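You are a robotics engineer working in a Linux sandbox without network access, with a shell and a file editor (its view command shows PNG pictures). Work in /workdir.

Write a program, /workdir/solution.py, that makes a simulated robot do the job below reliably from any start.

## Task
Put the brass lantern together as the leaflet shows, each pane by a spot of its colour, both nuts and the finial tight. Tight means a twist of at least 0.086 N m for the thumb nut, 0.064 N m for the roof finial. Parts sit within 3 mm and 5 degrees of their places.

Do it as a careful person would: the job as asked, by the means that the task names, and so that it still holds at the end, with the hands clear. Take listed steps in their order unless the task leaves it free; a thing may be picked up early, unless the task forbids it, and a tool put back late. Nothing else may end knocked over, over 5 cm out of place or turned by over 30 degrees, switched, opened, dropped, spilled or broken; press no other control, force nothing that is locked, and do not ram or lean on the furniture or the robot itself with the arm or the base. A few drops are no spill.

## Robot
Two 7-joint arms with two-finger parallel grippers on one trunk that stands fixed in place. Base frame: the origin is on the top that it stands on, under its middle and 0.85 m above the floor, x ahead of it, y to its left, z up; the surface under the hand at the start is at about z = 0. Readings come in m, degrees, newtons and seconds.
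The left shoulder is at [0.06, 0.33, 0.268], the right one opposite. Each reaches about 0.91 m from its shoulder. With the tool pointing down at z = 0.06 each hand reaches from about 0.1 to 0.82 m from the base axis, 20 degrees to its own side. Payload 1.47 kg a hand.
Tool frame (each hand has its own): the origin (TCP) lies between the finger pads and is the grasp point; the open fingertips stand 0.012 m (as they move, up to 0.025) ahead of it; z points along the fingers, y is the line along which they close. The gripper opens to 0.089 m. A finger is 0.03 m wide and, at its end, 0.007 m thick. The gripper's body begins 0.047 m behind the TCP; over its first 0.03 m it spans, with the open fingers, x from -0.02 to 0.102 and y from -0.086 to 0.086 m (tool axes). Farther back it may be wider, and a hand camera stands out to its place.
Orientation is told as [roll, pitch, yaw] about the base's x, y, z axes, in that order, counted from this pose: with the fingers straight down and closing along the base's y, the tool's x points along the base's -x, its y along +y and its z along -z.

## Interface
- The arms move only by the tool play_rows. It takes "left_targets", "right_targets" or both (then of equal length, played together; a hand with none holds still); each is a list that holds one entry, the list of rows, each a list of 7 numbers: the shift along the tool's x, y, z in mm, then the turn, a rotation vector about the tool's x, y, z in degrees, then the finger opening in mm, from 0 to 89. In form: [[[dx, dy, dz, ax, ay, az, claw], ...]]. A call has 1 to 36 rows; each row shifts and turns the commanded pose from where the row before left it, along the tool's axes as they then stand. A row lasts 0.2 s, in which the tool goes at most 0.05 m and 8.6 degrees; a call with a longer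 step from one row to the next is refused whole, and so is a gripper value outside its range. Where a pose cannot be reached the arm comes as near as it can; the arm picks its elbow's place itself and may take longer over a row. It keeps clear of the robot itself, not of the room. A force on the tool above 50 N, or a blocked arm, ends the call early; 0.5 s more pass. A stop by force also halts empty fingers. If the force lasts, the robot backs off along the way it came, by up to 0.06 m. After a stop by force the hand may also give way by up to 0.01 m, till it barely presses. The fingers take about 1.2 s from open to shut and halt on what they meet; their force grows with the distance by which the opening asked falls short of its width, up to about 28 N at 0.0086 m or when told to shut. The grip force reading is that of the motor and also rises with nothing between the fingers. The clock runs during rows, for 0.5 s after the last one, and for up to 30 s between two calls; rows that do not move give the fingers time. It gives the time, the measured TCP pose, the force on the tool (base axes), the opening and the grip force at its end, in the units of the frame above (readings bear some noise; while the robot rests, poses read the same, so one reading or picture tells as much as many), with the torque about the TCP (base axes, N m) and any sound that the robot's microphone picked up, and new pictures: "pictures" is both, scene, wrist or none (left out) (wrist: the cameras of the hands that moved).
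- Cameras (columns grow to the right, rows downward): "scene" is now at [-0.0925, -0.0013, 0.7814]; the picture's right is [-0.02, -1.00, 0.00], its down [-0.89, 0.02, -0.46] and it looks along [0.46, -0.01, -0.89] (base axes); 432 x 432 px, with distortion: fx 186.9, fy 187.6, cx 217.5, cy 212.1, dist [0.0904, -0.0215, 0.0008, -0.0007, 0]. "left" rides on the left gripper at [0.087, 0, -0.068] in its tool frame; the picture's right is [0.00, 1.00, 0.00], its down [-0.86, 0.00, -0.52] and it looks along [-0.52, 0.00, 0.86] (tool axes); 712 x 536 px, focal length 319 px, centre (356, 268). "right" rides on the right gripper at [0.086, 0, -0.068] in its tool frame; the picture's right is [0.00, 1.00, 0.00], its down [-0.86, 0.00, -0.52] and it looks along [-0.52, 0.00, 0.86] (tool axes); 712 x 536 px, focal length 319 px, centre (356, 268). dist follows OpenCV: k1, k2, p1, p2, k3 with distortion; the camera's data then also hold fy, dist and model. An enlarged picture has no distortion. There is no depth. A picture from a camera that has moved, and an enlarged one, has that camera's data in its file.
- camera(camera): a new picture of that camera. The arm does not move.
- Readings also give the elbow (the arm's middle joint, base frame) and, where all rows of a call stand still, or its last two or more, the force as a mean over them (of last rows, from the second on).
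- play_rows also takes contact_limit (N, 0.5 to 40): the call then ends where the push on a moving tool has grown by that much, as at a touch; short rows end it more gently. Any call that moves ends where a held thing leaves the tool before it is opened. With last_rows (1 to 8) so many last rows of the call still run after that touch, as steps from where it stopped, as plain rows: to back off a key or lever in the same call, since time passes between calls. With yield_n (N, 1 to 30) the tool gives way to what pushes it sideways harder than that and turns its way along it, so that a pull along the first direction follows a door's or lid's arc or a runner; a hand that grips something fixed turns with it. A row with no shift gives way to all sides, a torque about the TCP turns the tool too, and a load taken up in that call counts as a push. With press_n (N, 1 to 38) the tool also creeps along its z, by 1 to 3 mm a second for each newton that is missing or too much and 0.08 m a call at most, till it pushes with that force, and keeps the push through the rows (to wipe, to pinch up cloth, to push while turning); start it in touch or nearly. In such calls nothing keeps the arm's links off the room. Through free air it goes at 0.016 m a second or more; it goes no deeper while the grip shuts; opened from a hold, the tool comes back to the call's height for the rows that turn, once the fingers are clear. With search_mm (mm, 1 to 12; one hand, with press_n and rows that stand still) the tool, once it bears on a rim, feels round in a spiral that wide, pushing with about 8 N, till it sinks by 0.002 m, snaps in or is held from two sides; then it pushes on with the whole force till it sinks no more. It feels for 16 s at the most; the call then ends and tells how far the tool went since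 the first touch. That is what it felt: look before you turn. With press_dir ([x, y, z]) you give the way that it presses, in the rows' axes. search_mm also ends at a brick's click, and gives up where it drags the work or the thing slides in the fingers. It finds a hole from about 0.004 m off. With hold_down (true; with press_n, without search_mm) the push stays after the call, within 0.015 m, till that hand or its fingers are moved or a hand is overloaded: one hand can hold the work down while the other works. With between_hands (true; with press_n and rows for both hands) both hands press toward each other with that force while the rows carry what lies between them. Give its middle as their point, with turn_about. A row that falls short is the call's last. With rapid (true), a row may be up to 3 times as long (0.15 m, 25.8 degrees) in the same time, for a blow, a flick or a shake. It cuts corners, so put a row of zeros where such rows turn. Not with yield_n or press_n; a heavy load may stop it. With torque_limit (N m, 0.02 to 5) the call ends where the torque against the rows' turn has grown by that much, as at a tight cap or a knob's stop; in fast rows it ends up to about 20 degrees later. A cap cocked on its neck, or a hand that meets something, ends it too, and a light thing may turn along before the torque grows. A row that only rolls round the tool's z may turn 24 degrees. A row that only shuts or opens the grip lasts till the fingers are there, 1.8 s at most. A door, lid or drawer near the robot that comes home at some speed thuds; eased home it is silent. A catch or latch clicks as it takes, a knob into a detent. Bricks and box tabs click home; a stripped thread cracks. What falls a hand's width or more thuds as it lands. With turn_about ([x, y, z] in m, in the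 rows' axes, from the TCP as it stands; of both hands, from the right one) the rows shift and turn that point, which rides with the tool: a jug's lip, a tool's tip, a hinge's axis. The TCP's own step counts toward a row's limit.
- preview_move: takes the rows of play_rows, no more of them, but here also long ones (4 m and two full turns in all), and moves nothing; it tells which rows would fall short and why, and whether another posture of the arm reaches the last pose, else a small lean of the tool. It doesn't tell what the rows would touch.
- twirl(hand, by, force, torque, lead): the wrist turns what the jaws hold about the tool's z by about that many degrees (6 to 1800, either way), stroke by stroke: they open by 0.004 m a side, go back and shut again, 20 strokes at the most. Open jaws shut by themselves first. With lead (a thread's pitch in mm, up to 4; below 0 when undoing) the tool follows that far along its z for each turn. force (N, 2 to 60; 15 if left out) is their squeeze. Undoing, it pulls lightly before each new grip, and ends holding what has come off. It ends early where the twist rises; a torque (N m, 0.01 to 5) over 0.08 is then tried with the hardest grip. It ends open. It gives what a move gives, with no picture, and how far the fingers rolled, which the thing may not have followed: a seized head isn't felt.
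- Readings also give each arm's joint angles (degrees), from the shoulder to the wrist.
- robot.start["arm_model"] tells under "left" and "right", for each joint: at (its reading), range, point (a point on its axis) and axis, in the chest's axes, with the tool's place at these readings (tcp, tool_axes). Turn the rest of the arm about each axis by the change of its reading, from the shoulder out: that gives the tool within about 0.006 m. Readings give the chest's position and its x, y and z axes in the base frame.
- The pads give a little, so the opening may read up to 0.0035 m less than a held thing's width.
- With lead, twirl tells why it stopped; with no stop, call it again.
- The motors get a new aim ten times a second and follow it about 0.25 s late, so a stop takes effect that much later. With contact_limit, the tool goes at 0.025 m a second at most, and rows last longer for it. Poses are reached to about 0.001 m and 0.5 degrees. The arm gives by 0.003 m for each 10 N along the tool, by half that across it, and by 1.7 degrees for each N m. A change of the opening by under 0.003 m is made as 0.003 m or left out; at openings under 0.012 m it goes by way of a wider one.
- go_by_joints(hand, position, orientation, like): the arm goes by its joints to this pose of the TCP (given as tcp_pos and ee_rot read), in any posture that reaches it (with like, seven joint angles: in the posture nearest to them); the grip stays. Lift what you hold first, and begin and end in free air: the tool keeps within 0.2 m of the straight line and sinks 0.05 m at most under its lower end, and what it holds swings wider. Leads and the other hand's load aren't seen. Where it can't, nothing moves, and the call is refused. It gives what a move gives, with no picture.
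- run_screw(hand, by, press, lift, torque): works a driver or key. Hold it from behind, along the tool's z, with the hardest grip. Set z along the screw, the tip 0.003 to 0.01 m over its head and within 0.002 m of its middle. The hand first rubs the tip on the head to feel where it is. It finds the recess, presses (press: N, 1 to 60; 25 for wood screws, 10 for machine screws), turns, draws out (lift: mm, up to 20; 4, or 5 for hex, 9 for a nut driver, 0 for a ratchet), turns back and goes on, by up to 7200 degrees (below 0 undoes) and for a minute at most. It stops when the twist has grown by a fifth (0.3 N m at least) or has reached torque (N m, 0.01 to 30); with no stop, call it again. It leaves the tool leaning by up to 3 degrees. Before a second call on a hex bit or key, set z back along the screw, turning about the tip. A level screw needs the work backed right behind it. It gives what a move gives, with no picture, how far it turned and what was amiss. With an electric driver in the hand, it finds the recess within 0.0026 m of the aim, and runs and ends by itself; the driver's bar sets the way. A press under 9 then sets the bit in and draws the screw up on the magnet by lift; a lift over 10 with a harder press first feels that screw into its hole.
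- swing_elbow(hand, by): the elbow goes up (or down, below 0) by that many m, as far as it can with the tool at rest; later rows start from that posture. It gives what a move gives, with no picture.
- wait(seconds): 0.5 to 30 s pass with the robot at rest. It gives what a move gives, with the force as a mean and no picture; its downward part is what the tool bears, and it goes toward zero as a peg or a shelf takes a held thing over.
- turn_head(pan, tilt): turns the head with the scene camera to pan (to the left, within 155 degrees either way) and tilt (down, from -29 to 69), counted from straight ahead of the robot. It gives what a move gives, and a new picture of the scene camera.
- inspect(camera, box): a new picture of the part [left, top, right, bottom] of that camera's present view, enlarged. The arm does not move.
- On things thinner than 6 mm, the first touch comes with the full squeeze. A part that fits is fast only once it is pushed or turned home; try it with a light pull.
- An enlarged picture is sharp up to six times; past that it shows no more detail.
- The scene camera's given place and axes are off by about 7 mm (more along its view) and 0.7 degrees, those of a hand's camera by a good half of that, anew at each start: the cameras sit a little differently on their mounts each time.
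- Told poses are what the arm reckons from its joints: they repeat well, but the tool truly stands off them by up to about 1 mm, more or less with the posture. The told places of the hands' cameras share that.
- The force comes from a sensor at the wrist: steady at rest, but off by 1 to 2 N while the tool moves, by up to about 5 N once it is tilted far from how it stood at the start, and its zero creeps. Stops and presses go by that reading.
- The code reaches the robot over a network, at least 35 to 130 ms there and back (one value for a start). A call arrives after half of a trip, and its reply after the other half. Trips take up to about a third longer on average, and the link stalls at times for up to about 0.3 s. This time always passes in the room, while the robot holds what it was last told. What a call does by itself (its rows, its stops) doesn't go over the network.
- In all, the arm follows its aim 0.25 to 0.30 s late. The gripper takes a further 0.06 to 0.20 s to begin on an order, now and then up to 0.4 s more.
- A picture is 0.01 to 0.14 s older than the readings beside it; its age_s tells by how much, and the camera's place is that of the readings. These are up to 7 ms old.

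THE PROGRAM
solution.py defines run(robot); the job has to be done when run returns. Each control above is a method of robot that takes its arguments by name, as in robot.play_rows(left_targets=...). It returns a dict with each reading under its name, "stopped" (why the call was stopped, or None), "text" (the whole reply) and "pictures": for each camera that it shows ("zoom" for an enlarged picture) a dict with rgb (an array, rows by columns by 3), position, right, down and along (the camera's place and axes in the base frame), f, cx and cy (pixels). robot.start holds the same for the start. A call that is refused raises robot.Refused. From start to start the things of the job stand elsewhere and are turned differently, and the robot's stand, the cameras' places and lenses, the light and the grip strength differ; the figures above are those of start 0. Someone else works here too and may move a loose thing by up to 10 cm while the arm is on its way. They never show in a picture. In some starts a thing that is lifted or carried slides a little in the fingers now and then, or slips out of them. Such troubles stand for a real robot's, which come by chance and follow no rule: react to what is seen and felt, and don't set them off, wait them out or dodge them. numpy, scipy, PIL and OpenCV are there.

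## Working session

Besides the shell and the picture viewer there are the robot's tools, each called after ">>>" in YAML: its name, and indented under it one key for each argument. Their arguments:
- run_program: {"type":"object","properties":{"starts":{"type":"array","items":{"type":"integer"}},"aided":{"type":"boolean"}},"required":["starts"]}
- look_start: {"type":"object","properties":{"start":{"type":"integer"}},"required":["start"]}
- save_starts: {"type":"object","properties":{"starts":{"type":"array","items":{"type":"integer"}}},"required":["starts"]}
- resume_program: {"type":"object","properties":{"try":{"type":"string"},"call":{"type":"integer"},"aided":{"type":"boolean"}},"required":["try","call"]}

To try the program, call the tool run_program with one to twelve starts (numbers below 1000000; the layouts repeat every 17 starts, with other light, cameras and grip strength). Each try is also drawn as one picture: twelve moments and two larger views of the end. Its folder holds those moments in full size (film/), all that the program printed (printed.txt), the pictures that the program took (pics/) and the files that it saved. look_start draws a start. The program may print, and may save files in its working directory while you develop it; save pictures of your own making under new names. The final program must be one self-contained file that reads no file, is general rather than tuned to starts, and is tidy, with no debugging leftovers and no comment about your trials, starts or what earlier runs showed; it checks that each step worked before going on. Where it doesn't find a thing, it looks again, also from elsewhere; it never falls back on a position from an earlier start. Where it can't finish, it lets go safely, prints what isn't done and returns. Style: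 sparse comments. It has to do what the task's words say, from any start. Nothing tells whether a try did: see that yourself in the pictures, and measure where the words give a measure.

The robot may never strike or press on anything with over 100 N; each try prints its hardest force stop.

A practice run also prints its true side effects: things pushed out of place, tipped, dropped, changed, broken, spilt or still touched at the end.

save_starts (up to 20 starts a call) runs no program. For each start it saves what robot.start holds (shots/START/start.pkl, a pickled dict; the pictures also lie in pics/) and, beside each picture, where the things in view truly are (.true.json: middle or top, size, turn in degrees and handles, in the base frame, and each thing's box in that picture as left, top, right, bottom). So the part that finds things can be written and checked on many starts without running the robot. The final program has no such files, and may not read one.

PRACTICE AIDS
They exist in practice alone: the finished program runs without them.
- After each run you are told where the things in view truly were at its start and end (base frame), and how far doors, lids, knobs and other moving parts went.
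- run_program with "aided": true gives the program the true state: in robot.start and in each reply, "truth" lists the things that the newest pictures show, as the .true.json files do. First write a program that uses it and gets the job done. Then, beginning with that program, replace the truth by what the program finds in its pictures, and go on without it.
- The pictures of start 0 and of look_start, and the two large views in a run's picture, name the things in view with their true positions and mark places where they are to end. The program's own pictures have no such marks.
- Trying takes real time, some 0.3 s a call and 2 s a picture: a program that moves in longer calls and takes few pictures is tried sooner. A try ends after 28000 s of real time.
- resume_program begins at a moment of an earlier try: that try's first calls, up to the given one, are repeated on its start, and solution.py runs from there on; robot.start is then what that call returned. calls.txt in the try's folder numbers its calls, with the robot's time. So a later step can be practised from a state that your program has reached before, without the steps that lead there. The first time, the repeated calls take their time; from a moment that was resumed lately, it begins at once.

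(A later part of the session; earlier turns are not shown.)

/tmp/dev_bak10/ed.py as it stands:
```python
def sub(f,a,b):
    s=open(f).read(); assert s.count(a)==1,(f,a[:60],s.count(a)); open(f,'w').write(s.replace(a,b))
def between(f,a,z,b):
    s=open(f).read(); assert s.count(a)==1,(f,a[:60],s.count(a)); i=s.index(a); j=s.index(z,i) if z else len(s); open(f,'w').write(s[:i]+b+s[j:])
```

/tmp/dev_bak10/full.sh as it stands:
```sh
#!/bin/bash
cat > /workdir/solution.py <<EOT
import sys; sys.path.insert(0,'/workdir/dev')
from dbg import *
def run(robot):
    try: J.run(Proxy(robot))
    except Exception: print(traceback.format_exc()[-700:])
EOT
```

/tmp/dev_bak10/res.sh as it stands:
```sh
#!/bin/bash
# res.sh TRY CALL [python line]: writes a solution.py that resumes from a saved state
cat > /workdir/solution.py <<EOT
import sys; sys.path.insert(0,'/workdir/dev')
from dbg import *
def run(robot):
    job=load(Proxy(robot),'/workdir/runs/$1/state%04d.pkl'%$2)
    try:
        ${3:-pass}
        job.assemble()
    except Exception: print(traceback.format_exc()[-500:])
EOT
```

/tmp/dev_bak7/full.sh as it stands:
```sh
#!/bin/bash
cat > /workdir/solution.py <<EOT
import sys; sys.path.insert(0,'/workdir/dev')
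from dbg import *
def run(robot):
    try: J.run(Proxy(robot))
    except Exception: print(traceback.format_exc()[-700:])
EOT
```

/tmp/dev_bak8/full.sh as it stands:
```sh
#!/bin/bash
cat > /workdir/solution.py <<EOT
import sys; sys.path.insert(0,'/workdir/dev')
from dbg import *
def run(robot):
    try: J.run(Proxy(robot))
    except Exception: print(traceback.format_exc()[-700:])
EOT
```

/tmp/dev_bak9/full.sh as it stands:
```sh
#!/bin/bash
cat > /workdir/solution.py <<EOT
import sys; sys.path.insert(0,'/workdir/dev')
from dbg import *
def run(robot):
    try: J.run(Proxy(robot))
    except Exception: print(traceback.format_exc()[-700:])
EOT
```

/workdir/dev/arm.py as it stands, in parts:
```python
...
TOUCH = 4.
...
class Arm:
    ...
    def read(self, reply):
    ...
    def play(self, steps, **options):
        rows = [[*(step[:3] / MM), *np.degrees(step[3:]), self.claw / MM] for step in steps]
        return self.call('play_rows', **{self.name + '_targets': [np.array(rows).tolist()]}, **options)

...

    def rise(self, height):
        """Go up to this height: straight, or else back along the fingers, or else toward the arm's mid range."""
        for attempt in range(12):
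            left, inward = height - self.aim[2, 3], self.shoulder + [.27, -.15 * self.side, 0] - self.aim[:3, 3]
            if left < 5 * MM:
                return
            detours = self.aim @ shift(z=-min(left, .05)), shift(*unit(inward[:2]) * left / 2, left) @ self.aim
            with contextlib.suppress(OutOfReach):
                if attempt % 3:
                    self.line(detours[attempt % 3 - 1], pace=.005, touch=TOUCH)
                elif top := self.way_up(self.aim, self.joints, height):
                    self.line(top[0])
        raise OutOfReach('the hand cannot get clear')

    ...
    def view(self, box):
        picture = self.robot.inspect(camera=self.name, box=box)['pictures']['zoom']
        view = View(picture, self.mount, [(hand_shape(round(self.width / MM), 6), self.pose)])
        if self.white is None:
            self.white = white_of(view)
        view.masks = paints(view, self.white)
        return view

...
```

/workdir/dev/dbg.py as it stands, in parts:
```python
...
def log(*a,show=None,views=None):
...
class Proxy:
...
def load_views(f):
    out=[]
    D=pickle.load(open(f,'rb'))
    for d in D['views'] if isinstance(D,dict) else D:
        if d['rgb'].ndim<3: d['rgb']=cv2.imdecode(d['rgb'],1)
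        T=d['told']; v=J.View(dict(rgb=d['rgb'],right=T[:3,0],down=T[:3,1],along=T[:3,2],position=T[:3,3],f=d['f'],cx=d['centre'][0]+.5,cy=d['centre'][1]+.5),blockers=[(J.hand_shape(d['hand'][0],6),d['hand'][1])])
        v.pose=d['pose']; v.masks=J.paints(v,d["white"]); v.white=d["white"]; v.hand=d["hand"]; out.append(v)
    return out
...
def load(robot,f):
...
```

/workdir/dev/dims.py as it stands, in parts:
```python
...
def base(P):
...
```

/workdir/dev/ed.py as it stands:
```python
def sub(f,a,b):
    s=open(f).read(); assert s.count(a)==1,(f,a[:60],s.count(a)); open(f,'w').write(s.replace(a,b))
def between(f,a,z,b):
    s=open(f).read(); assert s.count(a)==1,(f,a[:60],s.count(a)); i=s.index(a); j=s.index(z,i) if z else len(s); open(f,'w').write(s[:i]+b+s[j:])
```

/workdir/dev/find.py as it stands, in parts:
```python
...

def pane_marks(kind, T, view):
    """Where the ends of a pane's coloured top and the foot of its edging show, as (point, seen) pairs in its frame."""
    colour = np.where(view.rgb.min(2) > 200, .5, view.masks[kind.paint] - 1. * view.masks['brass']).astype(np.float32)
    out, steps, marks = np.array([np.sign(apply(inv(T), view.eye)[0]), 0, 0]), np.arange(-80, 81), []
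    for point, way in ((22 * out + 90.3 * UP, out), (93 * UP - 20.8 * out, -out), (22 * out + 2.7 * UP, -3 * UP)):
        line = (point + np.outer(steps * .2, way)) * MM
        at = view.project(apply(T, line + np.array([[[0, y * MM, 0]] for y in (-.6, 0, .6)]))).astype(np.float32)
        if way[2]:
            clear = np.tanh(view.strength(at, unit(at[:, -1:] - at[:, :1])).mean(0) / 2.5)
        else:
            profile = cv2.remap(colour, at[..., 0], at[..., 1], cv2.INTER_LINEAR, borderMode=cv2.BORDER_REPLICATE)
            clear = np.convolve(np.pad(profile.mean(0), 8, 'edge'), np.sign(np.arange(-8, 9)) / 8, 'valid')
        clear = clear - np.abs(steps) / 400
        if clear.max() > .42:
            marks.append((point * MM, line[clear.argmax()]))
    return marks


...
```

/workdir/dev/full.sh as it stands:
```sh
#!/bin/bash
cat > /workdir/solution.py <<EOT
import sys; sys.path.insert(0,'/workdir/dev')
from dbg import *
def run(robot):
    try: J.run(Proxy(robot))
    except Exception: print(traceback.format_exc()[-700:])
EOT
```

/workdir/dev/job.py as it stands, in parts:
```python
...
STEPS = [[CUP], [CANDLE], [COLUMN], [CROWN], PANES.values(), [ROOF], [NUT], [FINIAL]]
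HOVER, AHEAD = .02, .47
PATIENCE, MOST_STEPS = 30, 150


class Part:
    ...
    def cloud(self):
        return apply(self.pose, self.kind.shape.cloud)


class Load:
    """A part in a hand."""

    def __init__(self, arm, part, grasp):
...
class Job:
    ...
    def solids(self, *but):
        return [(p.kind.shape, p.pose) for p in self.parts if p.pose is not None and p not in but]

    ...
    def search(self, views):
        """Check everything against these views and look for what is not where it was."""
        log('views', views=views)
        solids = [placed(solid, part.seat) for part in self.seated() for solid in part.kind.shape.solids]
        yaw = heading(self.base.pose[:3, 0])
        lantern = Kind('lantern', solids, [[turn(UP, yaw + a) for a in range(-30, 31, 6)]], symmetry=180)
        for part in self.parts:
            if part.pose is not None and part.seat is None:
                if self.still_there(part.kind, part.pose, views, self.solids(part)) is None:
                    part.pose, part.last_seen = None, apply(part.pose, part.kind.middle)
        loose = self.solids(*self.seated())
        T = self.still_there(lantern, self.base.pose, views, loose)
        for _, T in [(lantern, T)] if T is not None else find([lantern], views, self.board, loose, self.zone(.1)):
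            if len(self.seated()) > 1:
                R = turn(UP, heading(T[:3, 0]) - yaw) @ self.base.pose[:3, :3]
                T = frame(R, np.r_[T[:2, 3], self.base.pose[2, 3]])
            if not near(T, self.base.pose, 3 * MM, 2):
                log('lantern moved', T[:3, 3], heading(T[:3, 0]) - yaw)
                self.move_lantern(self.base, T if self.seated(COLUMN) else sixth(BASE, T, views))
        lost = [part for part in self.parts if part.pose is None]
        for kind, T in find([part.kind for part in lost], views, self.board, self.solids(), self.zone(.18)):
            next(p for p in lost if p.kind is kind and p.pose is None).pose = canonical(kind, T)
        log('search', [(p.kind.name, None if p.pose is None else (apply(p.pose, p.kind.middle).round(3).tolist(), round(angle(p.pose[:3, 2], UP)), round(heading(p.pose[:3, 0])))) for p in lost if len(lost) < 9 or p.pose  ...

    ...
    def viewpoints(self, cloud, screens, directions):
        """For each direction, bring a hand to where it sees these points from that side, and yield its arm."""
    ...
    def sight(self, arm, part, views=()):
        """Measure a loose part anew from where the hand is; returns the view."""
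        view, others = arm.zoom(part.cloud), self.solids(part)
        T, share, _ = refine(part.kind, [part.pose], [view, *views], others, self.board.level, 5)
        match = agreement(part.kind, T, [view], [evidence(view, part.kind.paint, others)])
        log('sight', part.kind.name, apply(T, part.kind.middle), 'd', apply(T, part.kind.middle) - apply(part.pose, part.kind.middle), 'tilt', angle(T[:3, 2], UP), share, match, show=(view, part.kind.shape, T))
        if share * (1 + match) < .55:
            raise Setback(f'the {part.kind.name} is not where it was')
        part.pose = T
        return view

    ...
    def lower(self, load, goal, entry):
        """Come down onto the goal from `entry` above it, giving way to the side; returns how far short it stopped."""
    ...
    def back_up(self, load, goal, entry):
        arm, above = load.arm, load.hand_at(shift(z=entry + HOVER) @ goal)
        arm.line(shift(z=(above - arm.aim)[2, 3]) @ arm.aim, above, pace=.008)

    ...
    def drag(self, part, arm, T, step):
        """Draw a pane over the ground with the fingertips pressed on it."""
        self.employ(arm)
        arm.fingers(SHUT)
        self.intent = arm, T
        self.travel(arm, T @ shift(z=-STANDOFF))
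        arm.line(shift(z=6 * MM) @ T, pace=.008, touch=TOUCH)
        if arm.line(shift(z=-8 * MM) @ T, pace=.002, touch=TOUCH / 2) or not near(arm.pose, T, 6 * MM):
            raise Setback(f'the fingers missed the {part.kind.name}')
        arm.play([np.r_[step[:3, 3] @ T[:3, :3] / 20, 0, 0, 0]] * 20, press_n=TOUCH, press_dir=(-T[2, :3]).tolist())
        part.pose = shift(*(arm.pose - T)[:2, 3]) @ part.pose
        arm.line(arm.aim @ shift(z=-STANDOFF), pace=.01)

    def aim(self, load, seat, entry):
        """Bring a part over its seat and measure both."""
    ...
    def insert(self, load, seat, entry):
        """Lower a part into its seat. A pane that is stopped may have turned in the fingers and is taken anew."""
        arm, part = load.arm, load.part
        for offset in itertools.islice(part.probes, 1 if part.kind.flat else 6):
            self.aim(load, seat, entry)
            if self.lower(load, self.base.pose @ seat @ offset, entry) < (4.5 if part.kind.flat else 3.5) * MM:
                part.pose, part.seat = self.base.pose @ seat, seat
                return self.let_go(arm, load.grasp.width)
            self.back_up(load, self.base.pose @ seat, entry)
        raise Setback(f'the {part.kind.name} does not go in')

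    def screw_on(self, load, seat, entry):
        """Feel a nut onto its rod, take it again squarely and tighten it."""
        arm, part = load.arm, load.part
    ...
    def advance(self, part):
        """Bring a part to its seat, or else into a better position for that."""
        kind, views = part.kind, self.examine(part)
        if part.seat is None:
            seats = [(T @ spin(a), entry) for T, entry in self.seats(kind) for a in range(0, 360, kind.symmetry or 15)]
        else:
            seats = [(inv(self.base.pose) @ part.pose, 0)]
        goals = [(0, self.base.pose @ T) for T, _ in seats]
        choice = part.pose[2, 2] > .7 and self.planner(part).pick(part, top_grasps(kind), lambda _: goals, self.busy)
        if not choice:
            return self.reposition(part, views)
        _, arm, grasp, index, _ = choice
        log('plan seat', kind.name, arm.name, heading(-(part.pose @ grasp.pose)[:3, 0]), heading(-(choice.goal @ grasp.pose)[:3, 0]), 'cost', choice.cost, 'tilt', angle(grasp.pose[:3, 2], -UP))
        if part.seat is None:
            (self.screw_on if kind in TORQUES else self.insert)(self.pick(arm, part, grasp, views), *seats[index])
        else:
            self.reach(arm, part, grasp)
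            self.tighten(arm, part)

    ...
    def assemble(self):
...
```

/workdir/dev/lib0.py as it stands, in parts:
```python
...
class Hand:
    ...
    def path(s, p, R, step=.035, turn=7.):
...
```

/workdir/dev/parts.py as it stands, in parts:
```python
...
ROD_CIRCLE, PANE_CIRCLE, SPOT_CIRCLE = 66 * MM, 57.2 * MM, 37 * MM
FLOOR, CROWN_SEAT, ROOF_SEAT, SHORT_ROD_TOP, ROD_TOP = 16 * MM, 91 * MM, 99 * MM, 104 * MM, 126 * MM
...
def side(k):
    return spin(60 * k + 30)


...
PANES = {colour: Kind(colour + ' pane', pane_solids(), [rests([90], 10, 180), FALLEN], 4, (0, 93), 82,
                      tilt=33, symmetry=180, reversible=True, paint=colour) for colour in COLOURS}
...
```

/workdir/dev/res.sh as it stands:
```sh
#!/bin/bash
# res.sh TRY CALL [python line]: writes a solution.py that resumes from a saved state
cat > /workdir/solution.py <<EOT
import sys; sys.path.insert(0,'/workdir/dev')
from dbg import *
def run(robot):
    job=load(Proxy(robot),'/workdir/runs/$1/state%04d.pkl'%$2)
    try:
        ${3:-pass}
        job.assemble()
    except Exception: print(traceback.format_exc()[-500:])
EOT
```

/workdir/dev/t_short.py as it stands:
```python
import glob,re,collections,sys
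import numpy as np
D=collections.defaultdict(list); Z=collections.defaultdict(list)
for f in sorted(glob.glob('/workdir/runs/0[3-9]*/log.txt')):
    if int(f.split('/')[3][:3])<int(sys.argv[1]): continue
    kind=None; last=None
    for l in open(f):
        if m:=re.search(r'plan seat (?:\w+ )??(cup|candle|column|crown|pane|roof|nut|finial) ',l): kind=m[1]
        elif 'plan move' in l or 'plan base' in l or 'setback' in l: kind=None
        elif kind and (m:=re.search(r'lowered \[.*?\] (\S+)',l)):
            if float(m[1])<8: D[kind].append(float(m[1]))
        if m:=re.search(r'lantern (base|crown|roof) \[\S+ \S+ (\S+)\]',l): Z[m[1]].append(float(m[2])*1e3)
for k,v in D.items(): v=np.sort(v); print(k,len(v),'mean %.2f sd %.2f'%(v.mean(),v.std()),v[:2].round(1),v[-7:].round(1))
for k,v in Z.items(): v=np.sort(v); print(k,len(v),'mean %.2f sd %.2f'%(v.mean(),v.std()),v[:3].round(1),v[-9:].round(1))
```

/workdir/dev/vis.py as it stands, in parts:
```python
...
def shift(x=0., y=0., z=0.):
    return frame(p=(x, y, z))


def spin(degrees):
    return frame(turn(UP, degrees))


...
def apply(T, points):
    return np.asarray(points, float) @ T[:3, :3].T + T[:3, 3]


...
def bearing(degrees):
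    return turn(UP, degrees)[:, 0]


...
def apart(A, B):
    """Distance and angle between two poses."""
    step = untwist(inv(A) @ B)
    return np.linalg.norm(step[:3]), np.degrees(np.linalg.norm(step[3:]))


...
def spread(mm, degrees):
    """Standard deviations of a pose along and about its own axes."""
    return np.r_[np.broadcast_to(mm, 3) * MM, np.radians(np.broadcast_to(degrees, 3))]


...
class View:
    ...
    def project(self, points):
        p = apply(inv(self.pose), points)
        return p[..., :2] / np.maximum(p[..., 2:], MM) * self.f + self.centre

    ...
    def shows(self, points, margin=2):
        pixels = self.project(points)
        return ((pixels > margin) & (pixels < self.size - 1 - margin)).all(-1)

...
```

```bash
cd /workdir/dev; python - <<'EOF'
from ed import *
sub('arm.py','''    def rise(self, height):''','''    def rub(self, path):
        """Go through these level offsets from where the hand is, pressing down lightly."""
        R, steps = self.aim[:3, :3], np.diff(path, axis=0, prepend=np.zeros((1, 3)))
        self.play(np.c_[steps @ R, 0 * steps], press_n=TOUCH, press_dir=(-R[2]).tolist())
        self.aim = self.pose

    def rise(self, height):''')
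sub('job.py','''        arm.play([np.r_[step[:3, 3] @ T[:3, :3] / 20, 0, 0, 0]] * 20, press_n=TOUCH, press_dir=(-T[2, :3]).tolist())
''','''        arm.rub(np.linspace(0, step[:3, 3], 21)[1:])
''')
between('job.py','''        for offset in itertools.islice(part.probes, 1 if part.kind.flat else 6):''','''                part.pose, part.seat = self.base.pose @ seat, seat
''','''        for offset in itertools.islice(part.probes, 1 if part.kind.flat else 6):
            self.aim(load, seat, entry)
            goal = self.base.pose @ seat @ offset
            short = self.lower(load, goal, entry)
            if MM < short < 7 * MM and not part.kind.flat:
                arm.rub(JIGGLE)
                short = (arm.pose @ load.held - goal)[2, 3]
                log('jiggled', short / MM, (arm.pose @ load.held - goal)[:3, 3] / MM, arm.force)
            if short < (4.5 if part.kind.flat else 1.8) * MM:
''')
sub('job.py','''HOVER, AHEAD = .02, .47
''','''HOVER, AHEAD = .02, .47
JIGGLE = [2 * MM * np.sin(np.pi * k / 24) ** .5 * bearing(45 * k) for k in range(1, 25)]
''')
sub('job.py','''        if share * (1 + match) < .55:
            raise''','''        if share * (1 + match) < .55:
            if part.seat is None and part is not self.base:
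                part.lose()
            raise''')
sub('job.py','''                    part.pose, part.last_seen = None, apply(part.pose, part.kind.middle)
''','''                    part.lose()
''')
sub('job.py','''        return apply(self.pose, self.kind.shape.cloud)

''','''        return apply(self.pose, self.kind.shape.cloud)

    def lose(self):
        self.pose, self.last_seen = None, apply(self.pose, self.kind.middle)

''')
sub('job.py','''            if part.seat is None and part is not self.base:
''','''            if part.seat is None:
''')
sub('find.py','''def pane_marks(kind, T, view):''','''def top_shown(kind, T, view):
    """The share of an upright pane's top edge along which its colour shows."""
    points = apply(T, [[(x * MM, y * MM, kind.height) for y in range(-3, 4)] for x in range(-18, 19, 3)])
    x, y = view.project(points).round().astype(int).clip(0, view.size - 1).T
    return view.masks[kind.paint][y, x].any(0).mean()


def pane_marks(kind, T, view):''')
EOF
cat > t_x.py <<'EOF'
from dbg import *
from job import *
import glob,re
del print
class Fake:
    Refused=Exception; start=None
yes,no=[],[]
for d in sorted(glob.glob('../runs/04[24]_start*')):
    job=load(Fake(),sorted(glob.glob(d+'/state*'))[0]); L=open(d+'/log.txt').read()
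    for n in re.findall(r'lantern crown .*#(\d+)',L):
        f=d+'/o%03d.pkl'%int(n); D=pickle.load(open(f,'rb')); v=load_views(f)[0]
        B=D['before']; cs=[s for k,p,s in B if k=='crown'][0]; base=D['T']@inv(cs)
        if v.hand[0]<10 and v.hand[0]>2: skip=True
        else: skip=False
        for k in range(6):
            S=side(k) @ shift(PANE_CIRCLE, 0, FLOOR) @ spin(90); kind=PANES[job.colours[k]]
            there=any(s is not None and 'pane' in nm and apart(s,S)[0]<.01 for nm,p,s in B)
            P=apply(base@S,[(-.018,0,.093),(0,0,.093),(.018,0,.093)])
            if not v.shows(P).all() or np.linalg.norm(v.hand[1][:2,3]-P[1,:2])<.075 and (skip or v.hand[0]<30): continue
            (yes if there else no).append((round(top_shown(kind,base@S,v),2),d[-2:],n,kind.paint,v.hand[0]))
print(len(yes),[(float(a),*b) for a,*b in sorted(yes)[:25]]); print(len(no),[(float(a),*b) for a,*b in sorted(no)[-16:]])
EOF
python t_x.py
```

```text
194 [(1.0, '32', '47', 'green', 4), (1.0, '32', '52', 'green', 4), (1.0, '32', '60', 'green', 4), (1.0, '32', '65', 'blue', 4), (1.0, '32', '65', 'green', 4), (1.0, '32', '65', 'red', 4), (1.0, '32', '70', 'blue', 4), (1.0, '32', '70', 'green', 4), (1.0, '32', '70', 'red', 4), (1.0, '33', '47', 'blue', 4), (1.0, '33', '52', 'blue', 4), (1.0, '33', '60', 'blue', 4), (1.0, '33', '60', 'green', 4), (1.0, '33', '65', 'blue', 4), (1.0, '33', '65', 'green', 4), (1.0, '33', '70', 'blue', 4), (1.0, '33', '70', 'green', 4), (1.0, '33', '70', 'red', 4), (1.0, '38', '56', 'green', 4), (1.0, '38', '71', 'green', 4), (1.0, '38', '71', 'red', 4), (1.0, '38', '78', 'blue', 4), (1.0, '38', '78', 'green', 4), (1.0, '38', '78', 'red', 4), (1.0, '42', '52', 'blue', 4)]
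143 [(0.0, '76', '35', 'green', 4), (0.0, '76', '35', 'red', 4), (0.0, '76', '40', 'blue', 4), (0.0, '76', '40', 'green', 4), (0.0, '76', '45', 'blue', 4), (0.0, '76', '45', 'green', 4), (0.0, '76', '45', 'red', 4), (0.0, '76', '46', 'green', 18), (0.0, '76', '47', 'blue', 18), (0.0, '76', '47', 'red', 18), (0.0, '76', '58', 'red', 4), (0.08, '33', '65', 'red', 4), (0.08, '44', '53', 'red', 4), (0.08, '75', '37', 'green', 4), (0.23, '73', '35', 'green', 4), (0.31, '71', '47', 'green', 5)]
```

```bash
cd /workdir/dev; python - <<'EOF'
from ed import *
between('job.py','''        proud, others = THREAD * (kind in TORQUES), self.solids()''','''    def viewpoints(''','''        proud, seat = THREAD * (kind in TORQUES), self.base.pose @ part.aimed
        T, share, _ = fit(kind.shape, seat @ shift(z=proud), views, spread((1, 1, .7 + proud / MM), 1), 3 * MM,
                          self.solids())
        log('into', kind.name, share, [top_shown(kind, seat, view) for view in views], show=(views[0], kind.shape, T))
        if any(top_shown(kind, seat, view) > .8 for view in views) if kind.flat else share > .5:
            part.pose, part.seat = T, part.aimed

''')
EOF
grep -h ' into ' ../runs/*/log.txt | grep -v pane | head; ls ../runs/044_start68/state04[56]*; bash res.sh 044_start68 461 "J.STEPS[6:]=[]"
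```

```text
../runs/044_start68/state0461.pkl
```

```bash
cd /workdir/dev; cat > t_into.py <<'EOF'
from dbg import *
from job import *
import glob,re
del print
class Fake:
    Refused=Exception; start=None
R=collections.defaultdict(list); KD={k.name:k for k in KIT}
for d in sorted(glob.glob('../runs/044_start*')):
    job=load(Fake(),sorted(glob.glob(d+'/state*'))[0]); L=open(d+'/log.txt').read()
    seats={k:job.seats(k) for k in (CUP,CANDLE,COLUMN,CROWN,ROOF,NUT,FINIAL)}
    for an,n in re.findall(r'lantern (\w+) .*#(\d+)',L):
        f=d+'/o%03d.pkl'%int(n); D=pickle.load(open(f,'rb')); v=load_views(f)[0]
        B=D['before']; cs=[s for k,p,s in B if k==an][0]; base=D['T']@inv(cs); have=collections.Counter(k for k,p,s in B if s is not None)
        kinds={'base':[CUP]*(not have['candle'])+[CANDLE]*(have['cup'] and have['column']<2)+[COLUMN]*have['candle']+[CROWN]*(have['column']==6),'crown':[CROWN]*(sum(have.values())<12)+[ROOF]*(sum(have.values())>14),'roof':[ROOF,NUT,FINIAL]}[an]
        for kind in set(kinds):
          for S,_ in seats[kind]:
            there=[s for nm,p,s in B if s is not None and nm==kind.name and apart(s,S)[0]<.01]
            P=apply(base@S,[(0,0,0),(0,0,kind.height)])
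            if not v.shows(P).all() or np.linalg.norm(v.hand[1][:2,3]-P[1,:2])<.04 and not kind.large: continue
            others=[(KD[nm].shape,base@s) for nm,p,s in B if s is not None and not (nm==kind.name and apart(s,S)[0]<.01)]
            proud=THREAD*(kind in TORQUES)
            r=fit(kind.shape,base@S@shift(z=proud),[v],spread((1,1,.7+proud/MM),1),3*MM,others)
            R[kind.name,bool(there)].append(r.share)
for k,v in sorted(R.items()): print(k,len(v),np.percentile(v,[0,5,25,50,75,95,100]).round(2))
EOF
python t_into.py
```

```text
('candle', True) 18 [0.22 0.68 0.85 0.88 0.89 0.91 0.92]
('column', False) 95 [0.01 0.02 0.04 0.08 0.14 0.24 0.28]
('column', True) 122 [0.1  0.16 0.59 0.67 0.75 0.81 0.83]
('crown', False) 10 [0.06 0.07 0.08 0.1  0.11 0.12 0.13]
('crown', True) 18 [0.47 0.56 0.61 0.63 0.66 0.68 0.68]
('cup', False) 3 [0.14 0.14 0.14 0.14 0.15 0.16 0.16]
('finial', False) 8 [0.04 0.05 0.07 0.09 0.09 0.12 0.12]
('nut', False) 2 [0.   0.01 0.04 0.08 0.12 0.16 0.16]
('nut', True) 19 [0.   0.   0.   0.62 0.72 0.82 0.83]
('roof', False) 33 [0.11 0.12 0.13 0.14 0.15 0.22 0.23]
('roof', True) 24 [0.44 0.45 0.51 0.57 0.59 0.66 0.66]
```

>>> resume_program:
  try: "044_start68"
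  call: 461

```text
start 68: the program ran to its end; ended at 953 s after 22 calls; force stops 0; side effects: none; picture: runs/045_start68/film.png
truly, at the start (base frame, m): lantern base middle [0.292, 0.015, 0.075], turned -90.0 degrees; candle cup middle [0.212, 0.14, 0.024], turned -90.0 degrees; short candle middle [0.362, 0.338, 0.037], turned 38.0 degrees; lantern column middle [0.207, 0.345, 0.05], turned -90.0 degrees; lantern column middle [0.207, 0.3, 0.05], turned -90.0 degrees; lantern column middle [0.207, 0.255, 0.05], turned -90.0 degrees; lantern column middle [0.257, 0.345, 0.05], turned -90.0 degrees; lantern column middle [0.257, 0.3, 0.05], turned -90.0 degrees; lantern column middle [0.257, 0.255, 0.05], turned -90.0 degrees; slotted crown middle [0.332, 0.19, 0.024], turned -90.0 degrees; red pane middle [0.198, -0.195, 0.059], turned -90.0 degrees; green pane middle [0.238, -0.12, 0.059], turned -90.0 degrees; blue pane middle [0.278, -0.195, 0.059], turned -90.0 degrees; red pane middle [0.278, -0.12, 0.059], turned -90.0 degrees; green pane middle [0.238, -0.195, 0.059], turned -90.0 degrees; blue pane middle [0.198, -0.12, 0.059], turned -90.0 degrees
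truly, at the end (base frame, m): lantern base middle [0.292, 0.015, 0.075], turned -90.0 degrees; candle cup middle [0.292, 0.016, 0.04], turned -137.0 degrees; short candle middle [0.292, 0.016, 0.057], turned -10.0 degrees; lantern column middle [0.293, -0.05, 0.066], turned -175.0 degrees; lantern column middle [0.349, -0.018, 0.066], turned 142.0 degrees; lantern column middle [0.292, 0.082, 0.066], turned -128.0 degrees; lantern column middle [0.349, 0.048, 0.066], turned 50.0 degrees; lantern column middle [0.235, 0.048, 0.066], turned -135.0 degrees; lantern column middle [0.235, -0.017, 0.066], turned -134.0 degrees; slotted crown middle [0.293, 0.015, 0.107], turned -90.0 degrees; green pane middle [0.263, -0.033, 0.075], turned -30.0 degrees; blue pane middle [0.263, 0.065, 0.075], turned 30.0 degrees; red pane middle [0.235, 0.016, 0.075], turned 90.0 degrees; green pane middle [0.322, 0.065, 0.075], turned -30.0 degrees; blue pane middle [0.321, -0.033, 0.075], turned -150.0 degrees; lantern roof middle [0.293, 0.017, 0.148], turned -90.0 degrees
```

```bash
cd /workdir/dev; python - <<'EOF'
from ed import *
sub('job.py','if kind.flat else share > .5:','if kind.flat else share > .36:')
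EOF
cat ../runs/045_start68/log.txt | cut -c1-200
cat > /workdir/solution.py <<'EOT'
import sys; sys.path.insert(0,'/workdir/dev')
from dbg import *
def run(robot):
    job=load(Proxy(robot),'/workdir/runs/044_start68/state0461.pkl'); J.STEPS[6:]=[]
    _insert=J.Job.insert
    def insert(self,load,seat,entry):
        arm=load.arm
        for dx,dy in ((0,0),(1,0),(-1,0),(0,1),(0,-1),(1.6,0),(-1.6,0),(0,1.6),(0,-1.6),(1.2,1.2),(-1.2,-1.2)):
            self.aim(load,seat,entry); goal=J.shift(dx*1e-3,dy*1e-3)@self.base.pose@seat
            short=self.lower(load,goal,entry)
            if .001<short<.007:
                arm.rub(J.JIGGLE); log('jiggled',dx,dy,(arm.pose@load.held-goal)[:3,3]*1e3,arm.force)
            else: log('plain',dx,dy,short*1e3)
            self.back_up(load,self.base.pose@seat,entry)
        _insert(self,load,seat,entry)
    J.Job.insert=insert
    try: job.assemble()
    except Exception: print(traceback.format_exc()[-500:])
EOT
```

```text
461/907 plan seat roof right 26.95 -75.37 cost 4.641 tilt 0.0001146 
467/920 sight roof [0.3808 -0.3232 0.0473] d [0.0009 0.0006 -0.0009] tilt 7.593 0.7541 0.9089 #61
470/925 grip roof 0.022 [0.3 0.5 -0.6 0.0 0.1 -0.2] 
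476/935 lantern crown [0.2923 0.0169 0.1034] d [0.9 -0.6 0.3 0.0 -0.0 -0.1] 0.7229 #62
478/939 hold roof [-0.5 -0.6 0.4 0.4 -0.1 0.1] 0.6686 0.022 #63
480/944 lowered [0.4 0.4 -3.1] 3.121 [0.1000 0.3000 0.2000] 
481/949 jiggled -0.07919 [-0.1643 0.5365 -0.0792] [-0.7 -2.0 3.0] 
S483
```

>>> resume_program:
  try: "044_start68"
  call: 461

```text
start 68: the program ran to its end; ended at 1103 s after 112 calls; force stops 0; side effects: none; picture: runs/046_start68/film.png
truly, at the start (base frame, m): lantern base middle [0.292, 0.015, 0.075], turned -90.0 degrees; candle cup middle [0.212, 0.14, 0.024], turned -90.0 degrees; short candle middle [0.362, 0.338, 0.037], turned 38.0 degrees; lantern column middle [0.207, 0.345, 0.05], turned -90.0 degrees; lantern column middle [0.207, 0.3, 0.05], turned -90.0 degrees; lantern column middle [0.207, 0.255, 0.05], turned -90.0 degrees; lantern column middle [0.257, 0.345, 0.05], turned -90.0 degrees; lantern column middle [0.257, 0.3, 0.05], turned -90.0 degrees; lantern column middle [0.257, 0.255, 0.05], turned -90.0 degrees; slotted crown middle [0.332, 0.19, 0.024], turned -90.0 degrees; red pane middle [0.198, -0.195, 0.059], turned -90.0 degrees; green pane middle [0.238, -0.12, 0.059], turned -90.0 degrees; blue pane middle [0.278, -0.195, 0.059], turned -90.0 degrees; red pane middle [0.278, -0.12, 0.059], turned -90.0 degrees; green pane middle [0.238, -0.195, 0.059], turned -90.0 degrees; blue pane middle [0.198, -0.12, 0.059], turned -90.0 degrees
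truly, at the end (base frame, m): lantern base middle [0.292, 0.015, 0.075], turned -90.0 degrees; lantern column middle [0.292, 0.082, 0.066], turned -128.0 degrees; lantern column middle [0.236, 0.048, 0.066], turned -135.0 degrees; lantern column middle [0.235, -0.017, 0.066], turned -134.0 degrees; slotted crown middle [0.293, 0.016, 0.107], turned -90.0 degrees; red pane middle [0.235, 0.016, 0.075], turned 90.0 degrees; green pane middle [0.322, 0.065, 0.075], turned -30.0 degrees; lantern roof middle [0.293, 0.015, 0.148], turned -90.0 degrees; thumb nut middle [0.401, 0.007, 0.022], turned -72.0 degrees; thumb nut middle [0.366, -0.155, 0.022], turned -86.0 degrees; roof finial middle [0.144, -0.239, 0.015], turned 146.0 degrees; lantern board middle [0.292, 0.015, 0.013], turned -90.0 degrees; olive pitter plunger middle [0.55, -0.04, 0.173], slid to -0.0 (shut 0.0, open 0.044); quern stone middle [0.6, 0.208, 0.165], turned to 0.0 degrees (shut 0.0, open 360.0)
truly, parts that move: olive pitter plunger slides from 0 (shut) to 44 (open) mm: -0 at the start, -0 to -0 on the way, -0 at the end; quern stone turns from 0 (shut) to 360 (open) degrees: 0 at the start, 0 to 0 on the way, 0 at the end
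```

```bash
cd /workdir/dev; grep -v 'hold\|^S' ../runs/046_start68/log.txt | cut -c1-140
```

```text
461/907 plan seat roof right 26.95 -75.37 cost 4.641 tilt 0.0001146 
467/920 sight roof [0.3808 -0.3232 0.0473] d [0.0008 0.0005 -0.0010] tilt 7.597 0.762 0.9053 #61
470/925 grip roof 0.022 [0.3 0.3 -0.6 -0.4 0.1 0.1] 
476/935 lantern crown [0.2918 0.0170 0.1034] d [0.6 -0.3 0.3 -0.0 -0.0 -0.1] 0.7223 #62
480/943 lowered [0.5 0.2 -14.6] 14.65 [0.2000 -0.1000 -0.3000] 
480/943 plain 0 0 14.65 
484/947 lantern crown [0.2919 0.0171 0.1036] d [0.2 0.1 0.1 -0.0 -0.0 0.0] 0.7348 #64
488/955 lowered [0.7 -0.1 -14.9] 14.91 [0.0000 -0.1000 0.1000] 
488/955 plain 1 0 14.91 
493/962 lantern crown [0.2920 0.0171 0.1036] d [0.1 -0.0 0.1 -0.0 0.0 -0.0] 0.7423 #66
497/971 lowered [-0.3482 0.2866 0.0019] -0.007686 [0.2000 -0.1000 -0.2000] 
497/971 plain -1 0 -0.007686 
501/976 lantern crown [0.2921 0.0171 0.1035] d [0.1 -0.1 -0.1 -0.0 0.0 0.0] 0.7353 #68
505/986 lowered [-0.4 0.2 -3.2] 3.196 [0.0000 -0.1000 0.2000] 
506/991 jiggled 0 1 [0.2349 -0.7693 0.0981] [-1.7 -1.0 2.8] 
510/996 lantern crown [0.2926 0.0167 0.1036] d [0.2 -0.6 0.1 -0.0 -0.0 -0.2] 0.749 #70
514/1006 lowered [0.6 0.6 -15.1] 15.11 [-0.4000 0.0000 -0.1000] 
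514/1006 plain 0 -1 15.11 
518/1010 lantern crown [0.2924 0.0166 0.1034] d [-0.2 -0.0 -0.2 -0.0 -0.0 -0.0] 0.7376 #72
522/1018 lowered [0.2 0.7 -15.4] 15.39 [0.1000 0.0000 0.0000] 
522/1018 plain 1.6 0 15.39 
526/1022 lantern crown [0.2925 0.0168 0.1036] d [0.2 0.1 0.1 0.0 -0.0 0.0] 0.7341 #74
530/1031 lowered [0.5000 0.8161 -0.4416] 0.4419 [-0.1000 0.0000 0.0000] 
530/1031 plain -1.6 0 0.4419 
534/1035 lantern crown [0.2926 0.0168 0.1035] d [0.0 -0.1 -0.1 0.0 -0.0 0.0] 0.7211 #76
538/1043 lowered [0.3 0.1 -15.3] 15.32 [0.0000 0.1000 -0.3000] 
538/1043 plain 0 1.6 15.32 
542/1047 lantern crown [0.2927 0.0168 0.1036] d [0.2 -0.1 0.2 0.0 -0.0 -0.0] 0.7416 #78
546/1056 lowered [0.5385 -0.0178 -0.5034] 0.493 [0.2000 -0.1000 0.3000] 
546/1056 plain 0 -1.6 0.493 
550/1060 lantern crown [0.2926 0.0169 0.1037] d [-0.1 0.1 0.1 -0.0 -0.0 0.0] 0.7284 #80
554/1068 lowered [0.2 0.2 -14.8] 14.84 [0.0000 0.0000 0.0000] 
554/1068 plain 1.2 1.2 14.84 
558/1072 lantern crown [0.2926 0.0172 0.1036] d [0.1 0.3 -0.0 -0.0 -0.0 -0.0] 0.7268 #82
562/1081 lowered [0.2064 0.4288 0.2439] -0.2426 [0.1000 -0.1000 0.2000] 
562/1081 plain -1.2 -1.2 -0.2426 
566/1085 lantern crown [0.2928 0.0171 0.1035] d [0.1 -0.2 -0.1 -0.0 -0.0 0.0] 0.7217 #84
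570/1094 lowered [0.1 0.2 -3.4] 3.384 [-0.1000 -0.2000 -0.1000] 
571/1100 jiggled 0.0835 [-0.4133 -0.8652 0.0835] [-1.6 -0.6 3.4] 
```

```bash
cd /workdir/dev; for k in roof crown cup candle column; do echo $k: $(for f in ../runs/03[1-9]*/log.txt ../runs/04[0-4]*/log.txt; do awk -v K=$k '/plan seat/{if(k==K&&n)print n; k=$4;n=0} /plan move|plan base|setback/{if(k==K&&n)print n "s"; k="";n=0} /hold /{n++} END{if(k==K&&n)print n}' $f; done | sort | uniq -c | awk '{printf "%s tries x%s; ",$2,$1}'); done;  for f in ../runs/03[1-9]*/log.txt ../runs/04[0-4]*/log.txt; do grep -h setback $f | sed 's/^[0-9]* setback: //; s/(\[.*//; s/\(red\|green\|blue\) //' | sort -u; done | sort | uniq -c | sort -rn
```

```text
roof: 1 tries x2; 1s tries x23;
crown: 1 tries x40; 1s tries x11; 2 tries x1;
cup: 1 tries x34; 1s tries x8; 2 tries x1;
candle: 1 tries x43;
column: 1 tries x251; 1s tries x1; 2 tries x4; 3s tries x1; 5 tries x1; 6s tries x1;
     21 the part slipped out of the fingers 
      7 the part slipped out of the fingers
      4 there is no way to take the pane 
      4 the pane does not go in 
      3 the lantern is not where it was
      3 the finial is not where it was 
      2 the pane is not where it was 
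      2 the pane does not go in
      2 the nut is not where it was
      2 the cup is not where it was 
      2 the arm fell short
      1 there is no way to take the base
      1 the roof is not where it was
      1 the place is out of reach 
      1 the place is out of reach
      1 the pane is nowhere to be seen 
      1 the pane is nowhere to be seen
      1 the nut lies otherwise than it seemed
      1 the hand met something above the nut
      1 the hand met something above the finial
      1 the finial is nowhere to be seen 
      1 the cup is not where it was
      1 the column is nowhere to be seen
      1 the column does not go in
      1 the arm fell short 
      1 stopped in row 1 (right hand): the held thing left the tool; the commanded pose is now the measuone
      1 something is in the way
```

```bash
cd /workdir/dev; bash full.sh
```

```text
(no output)
```

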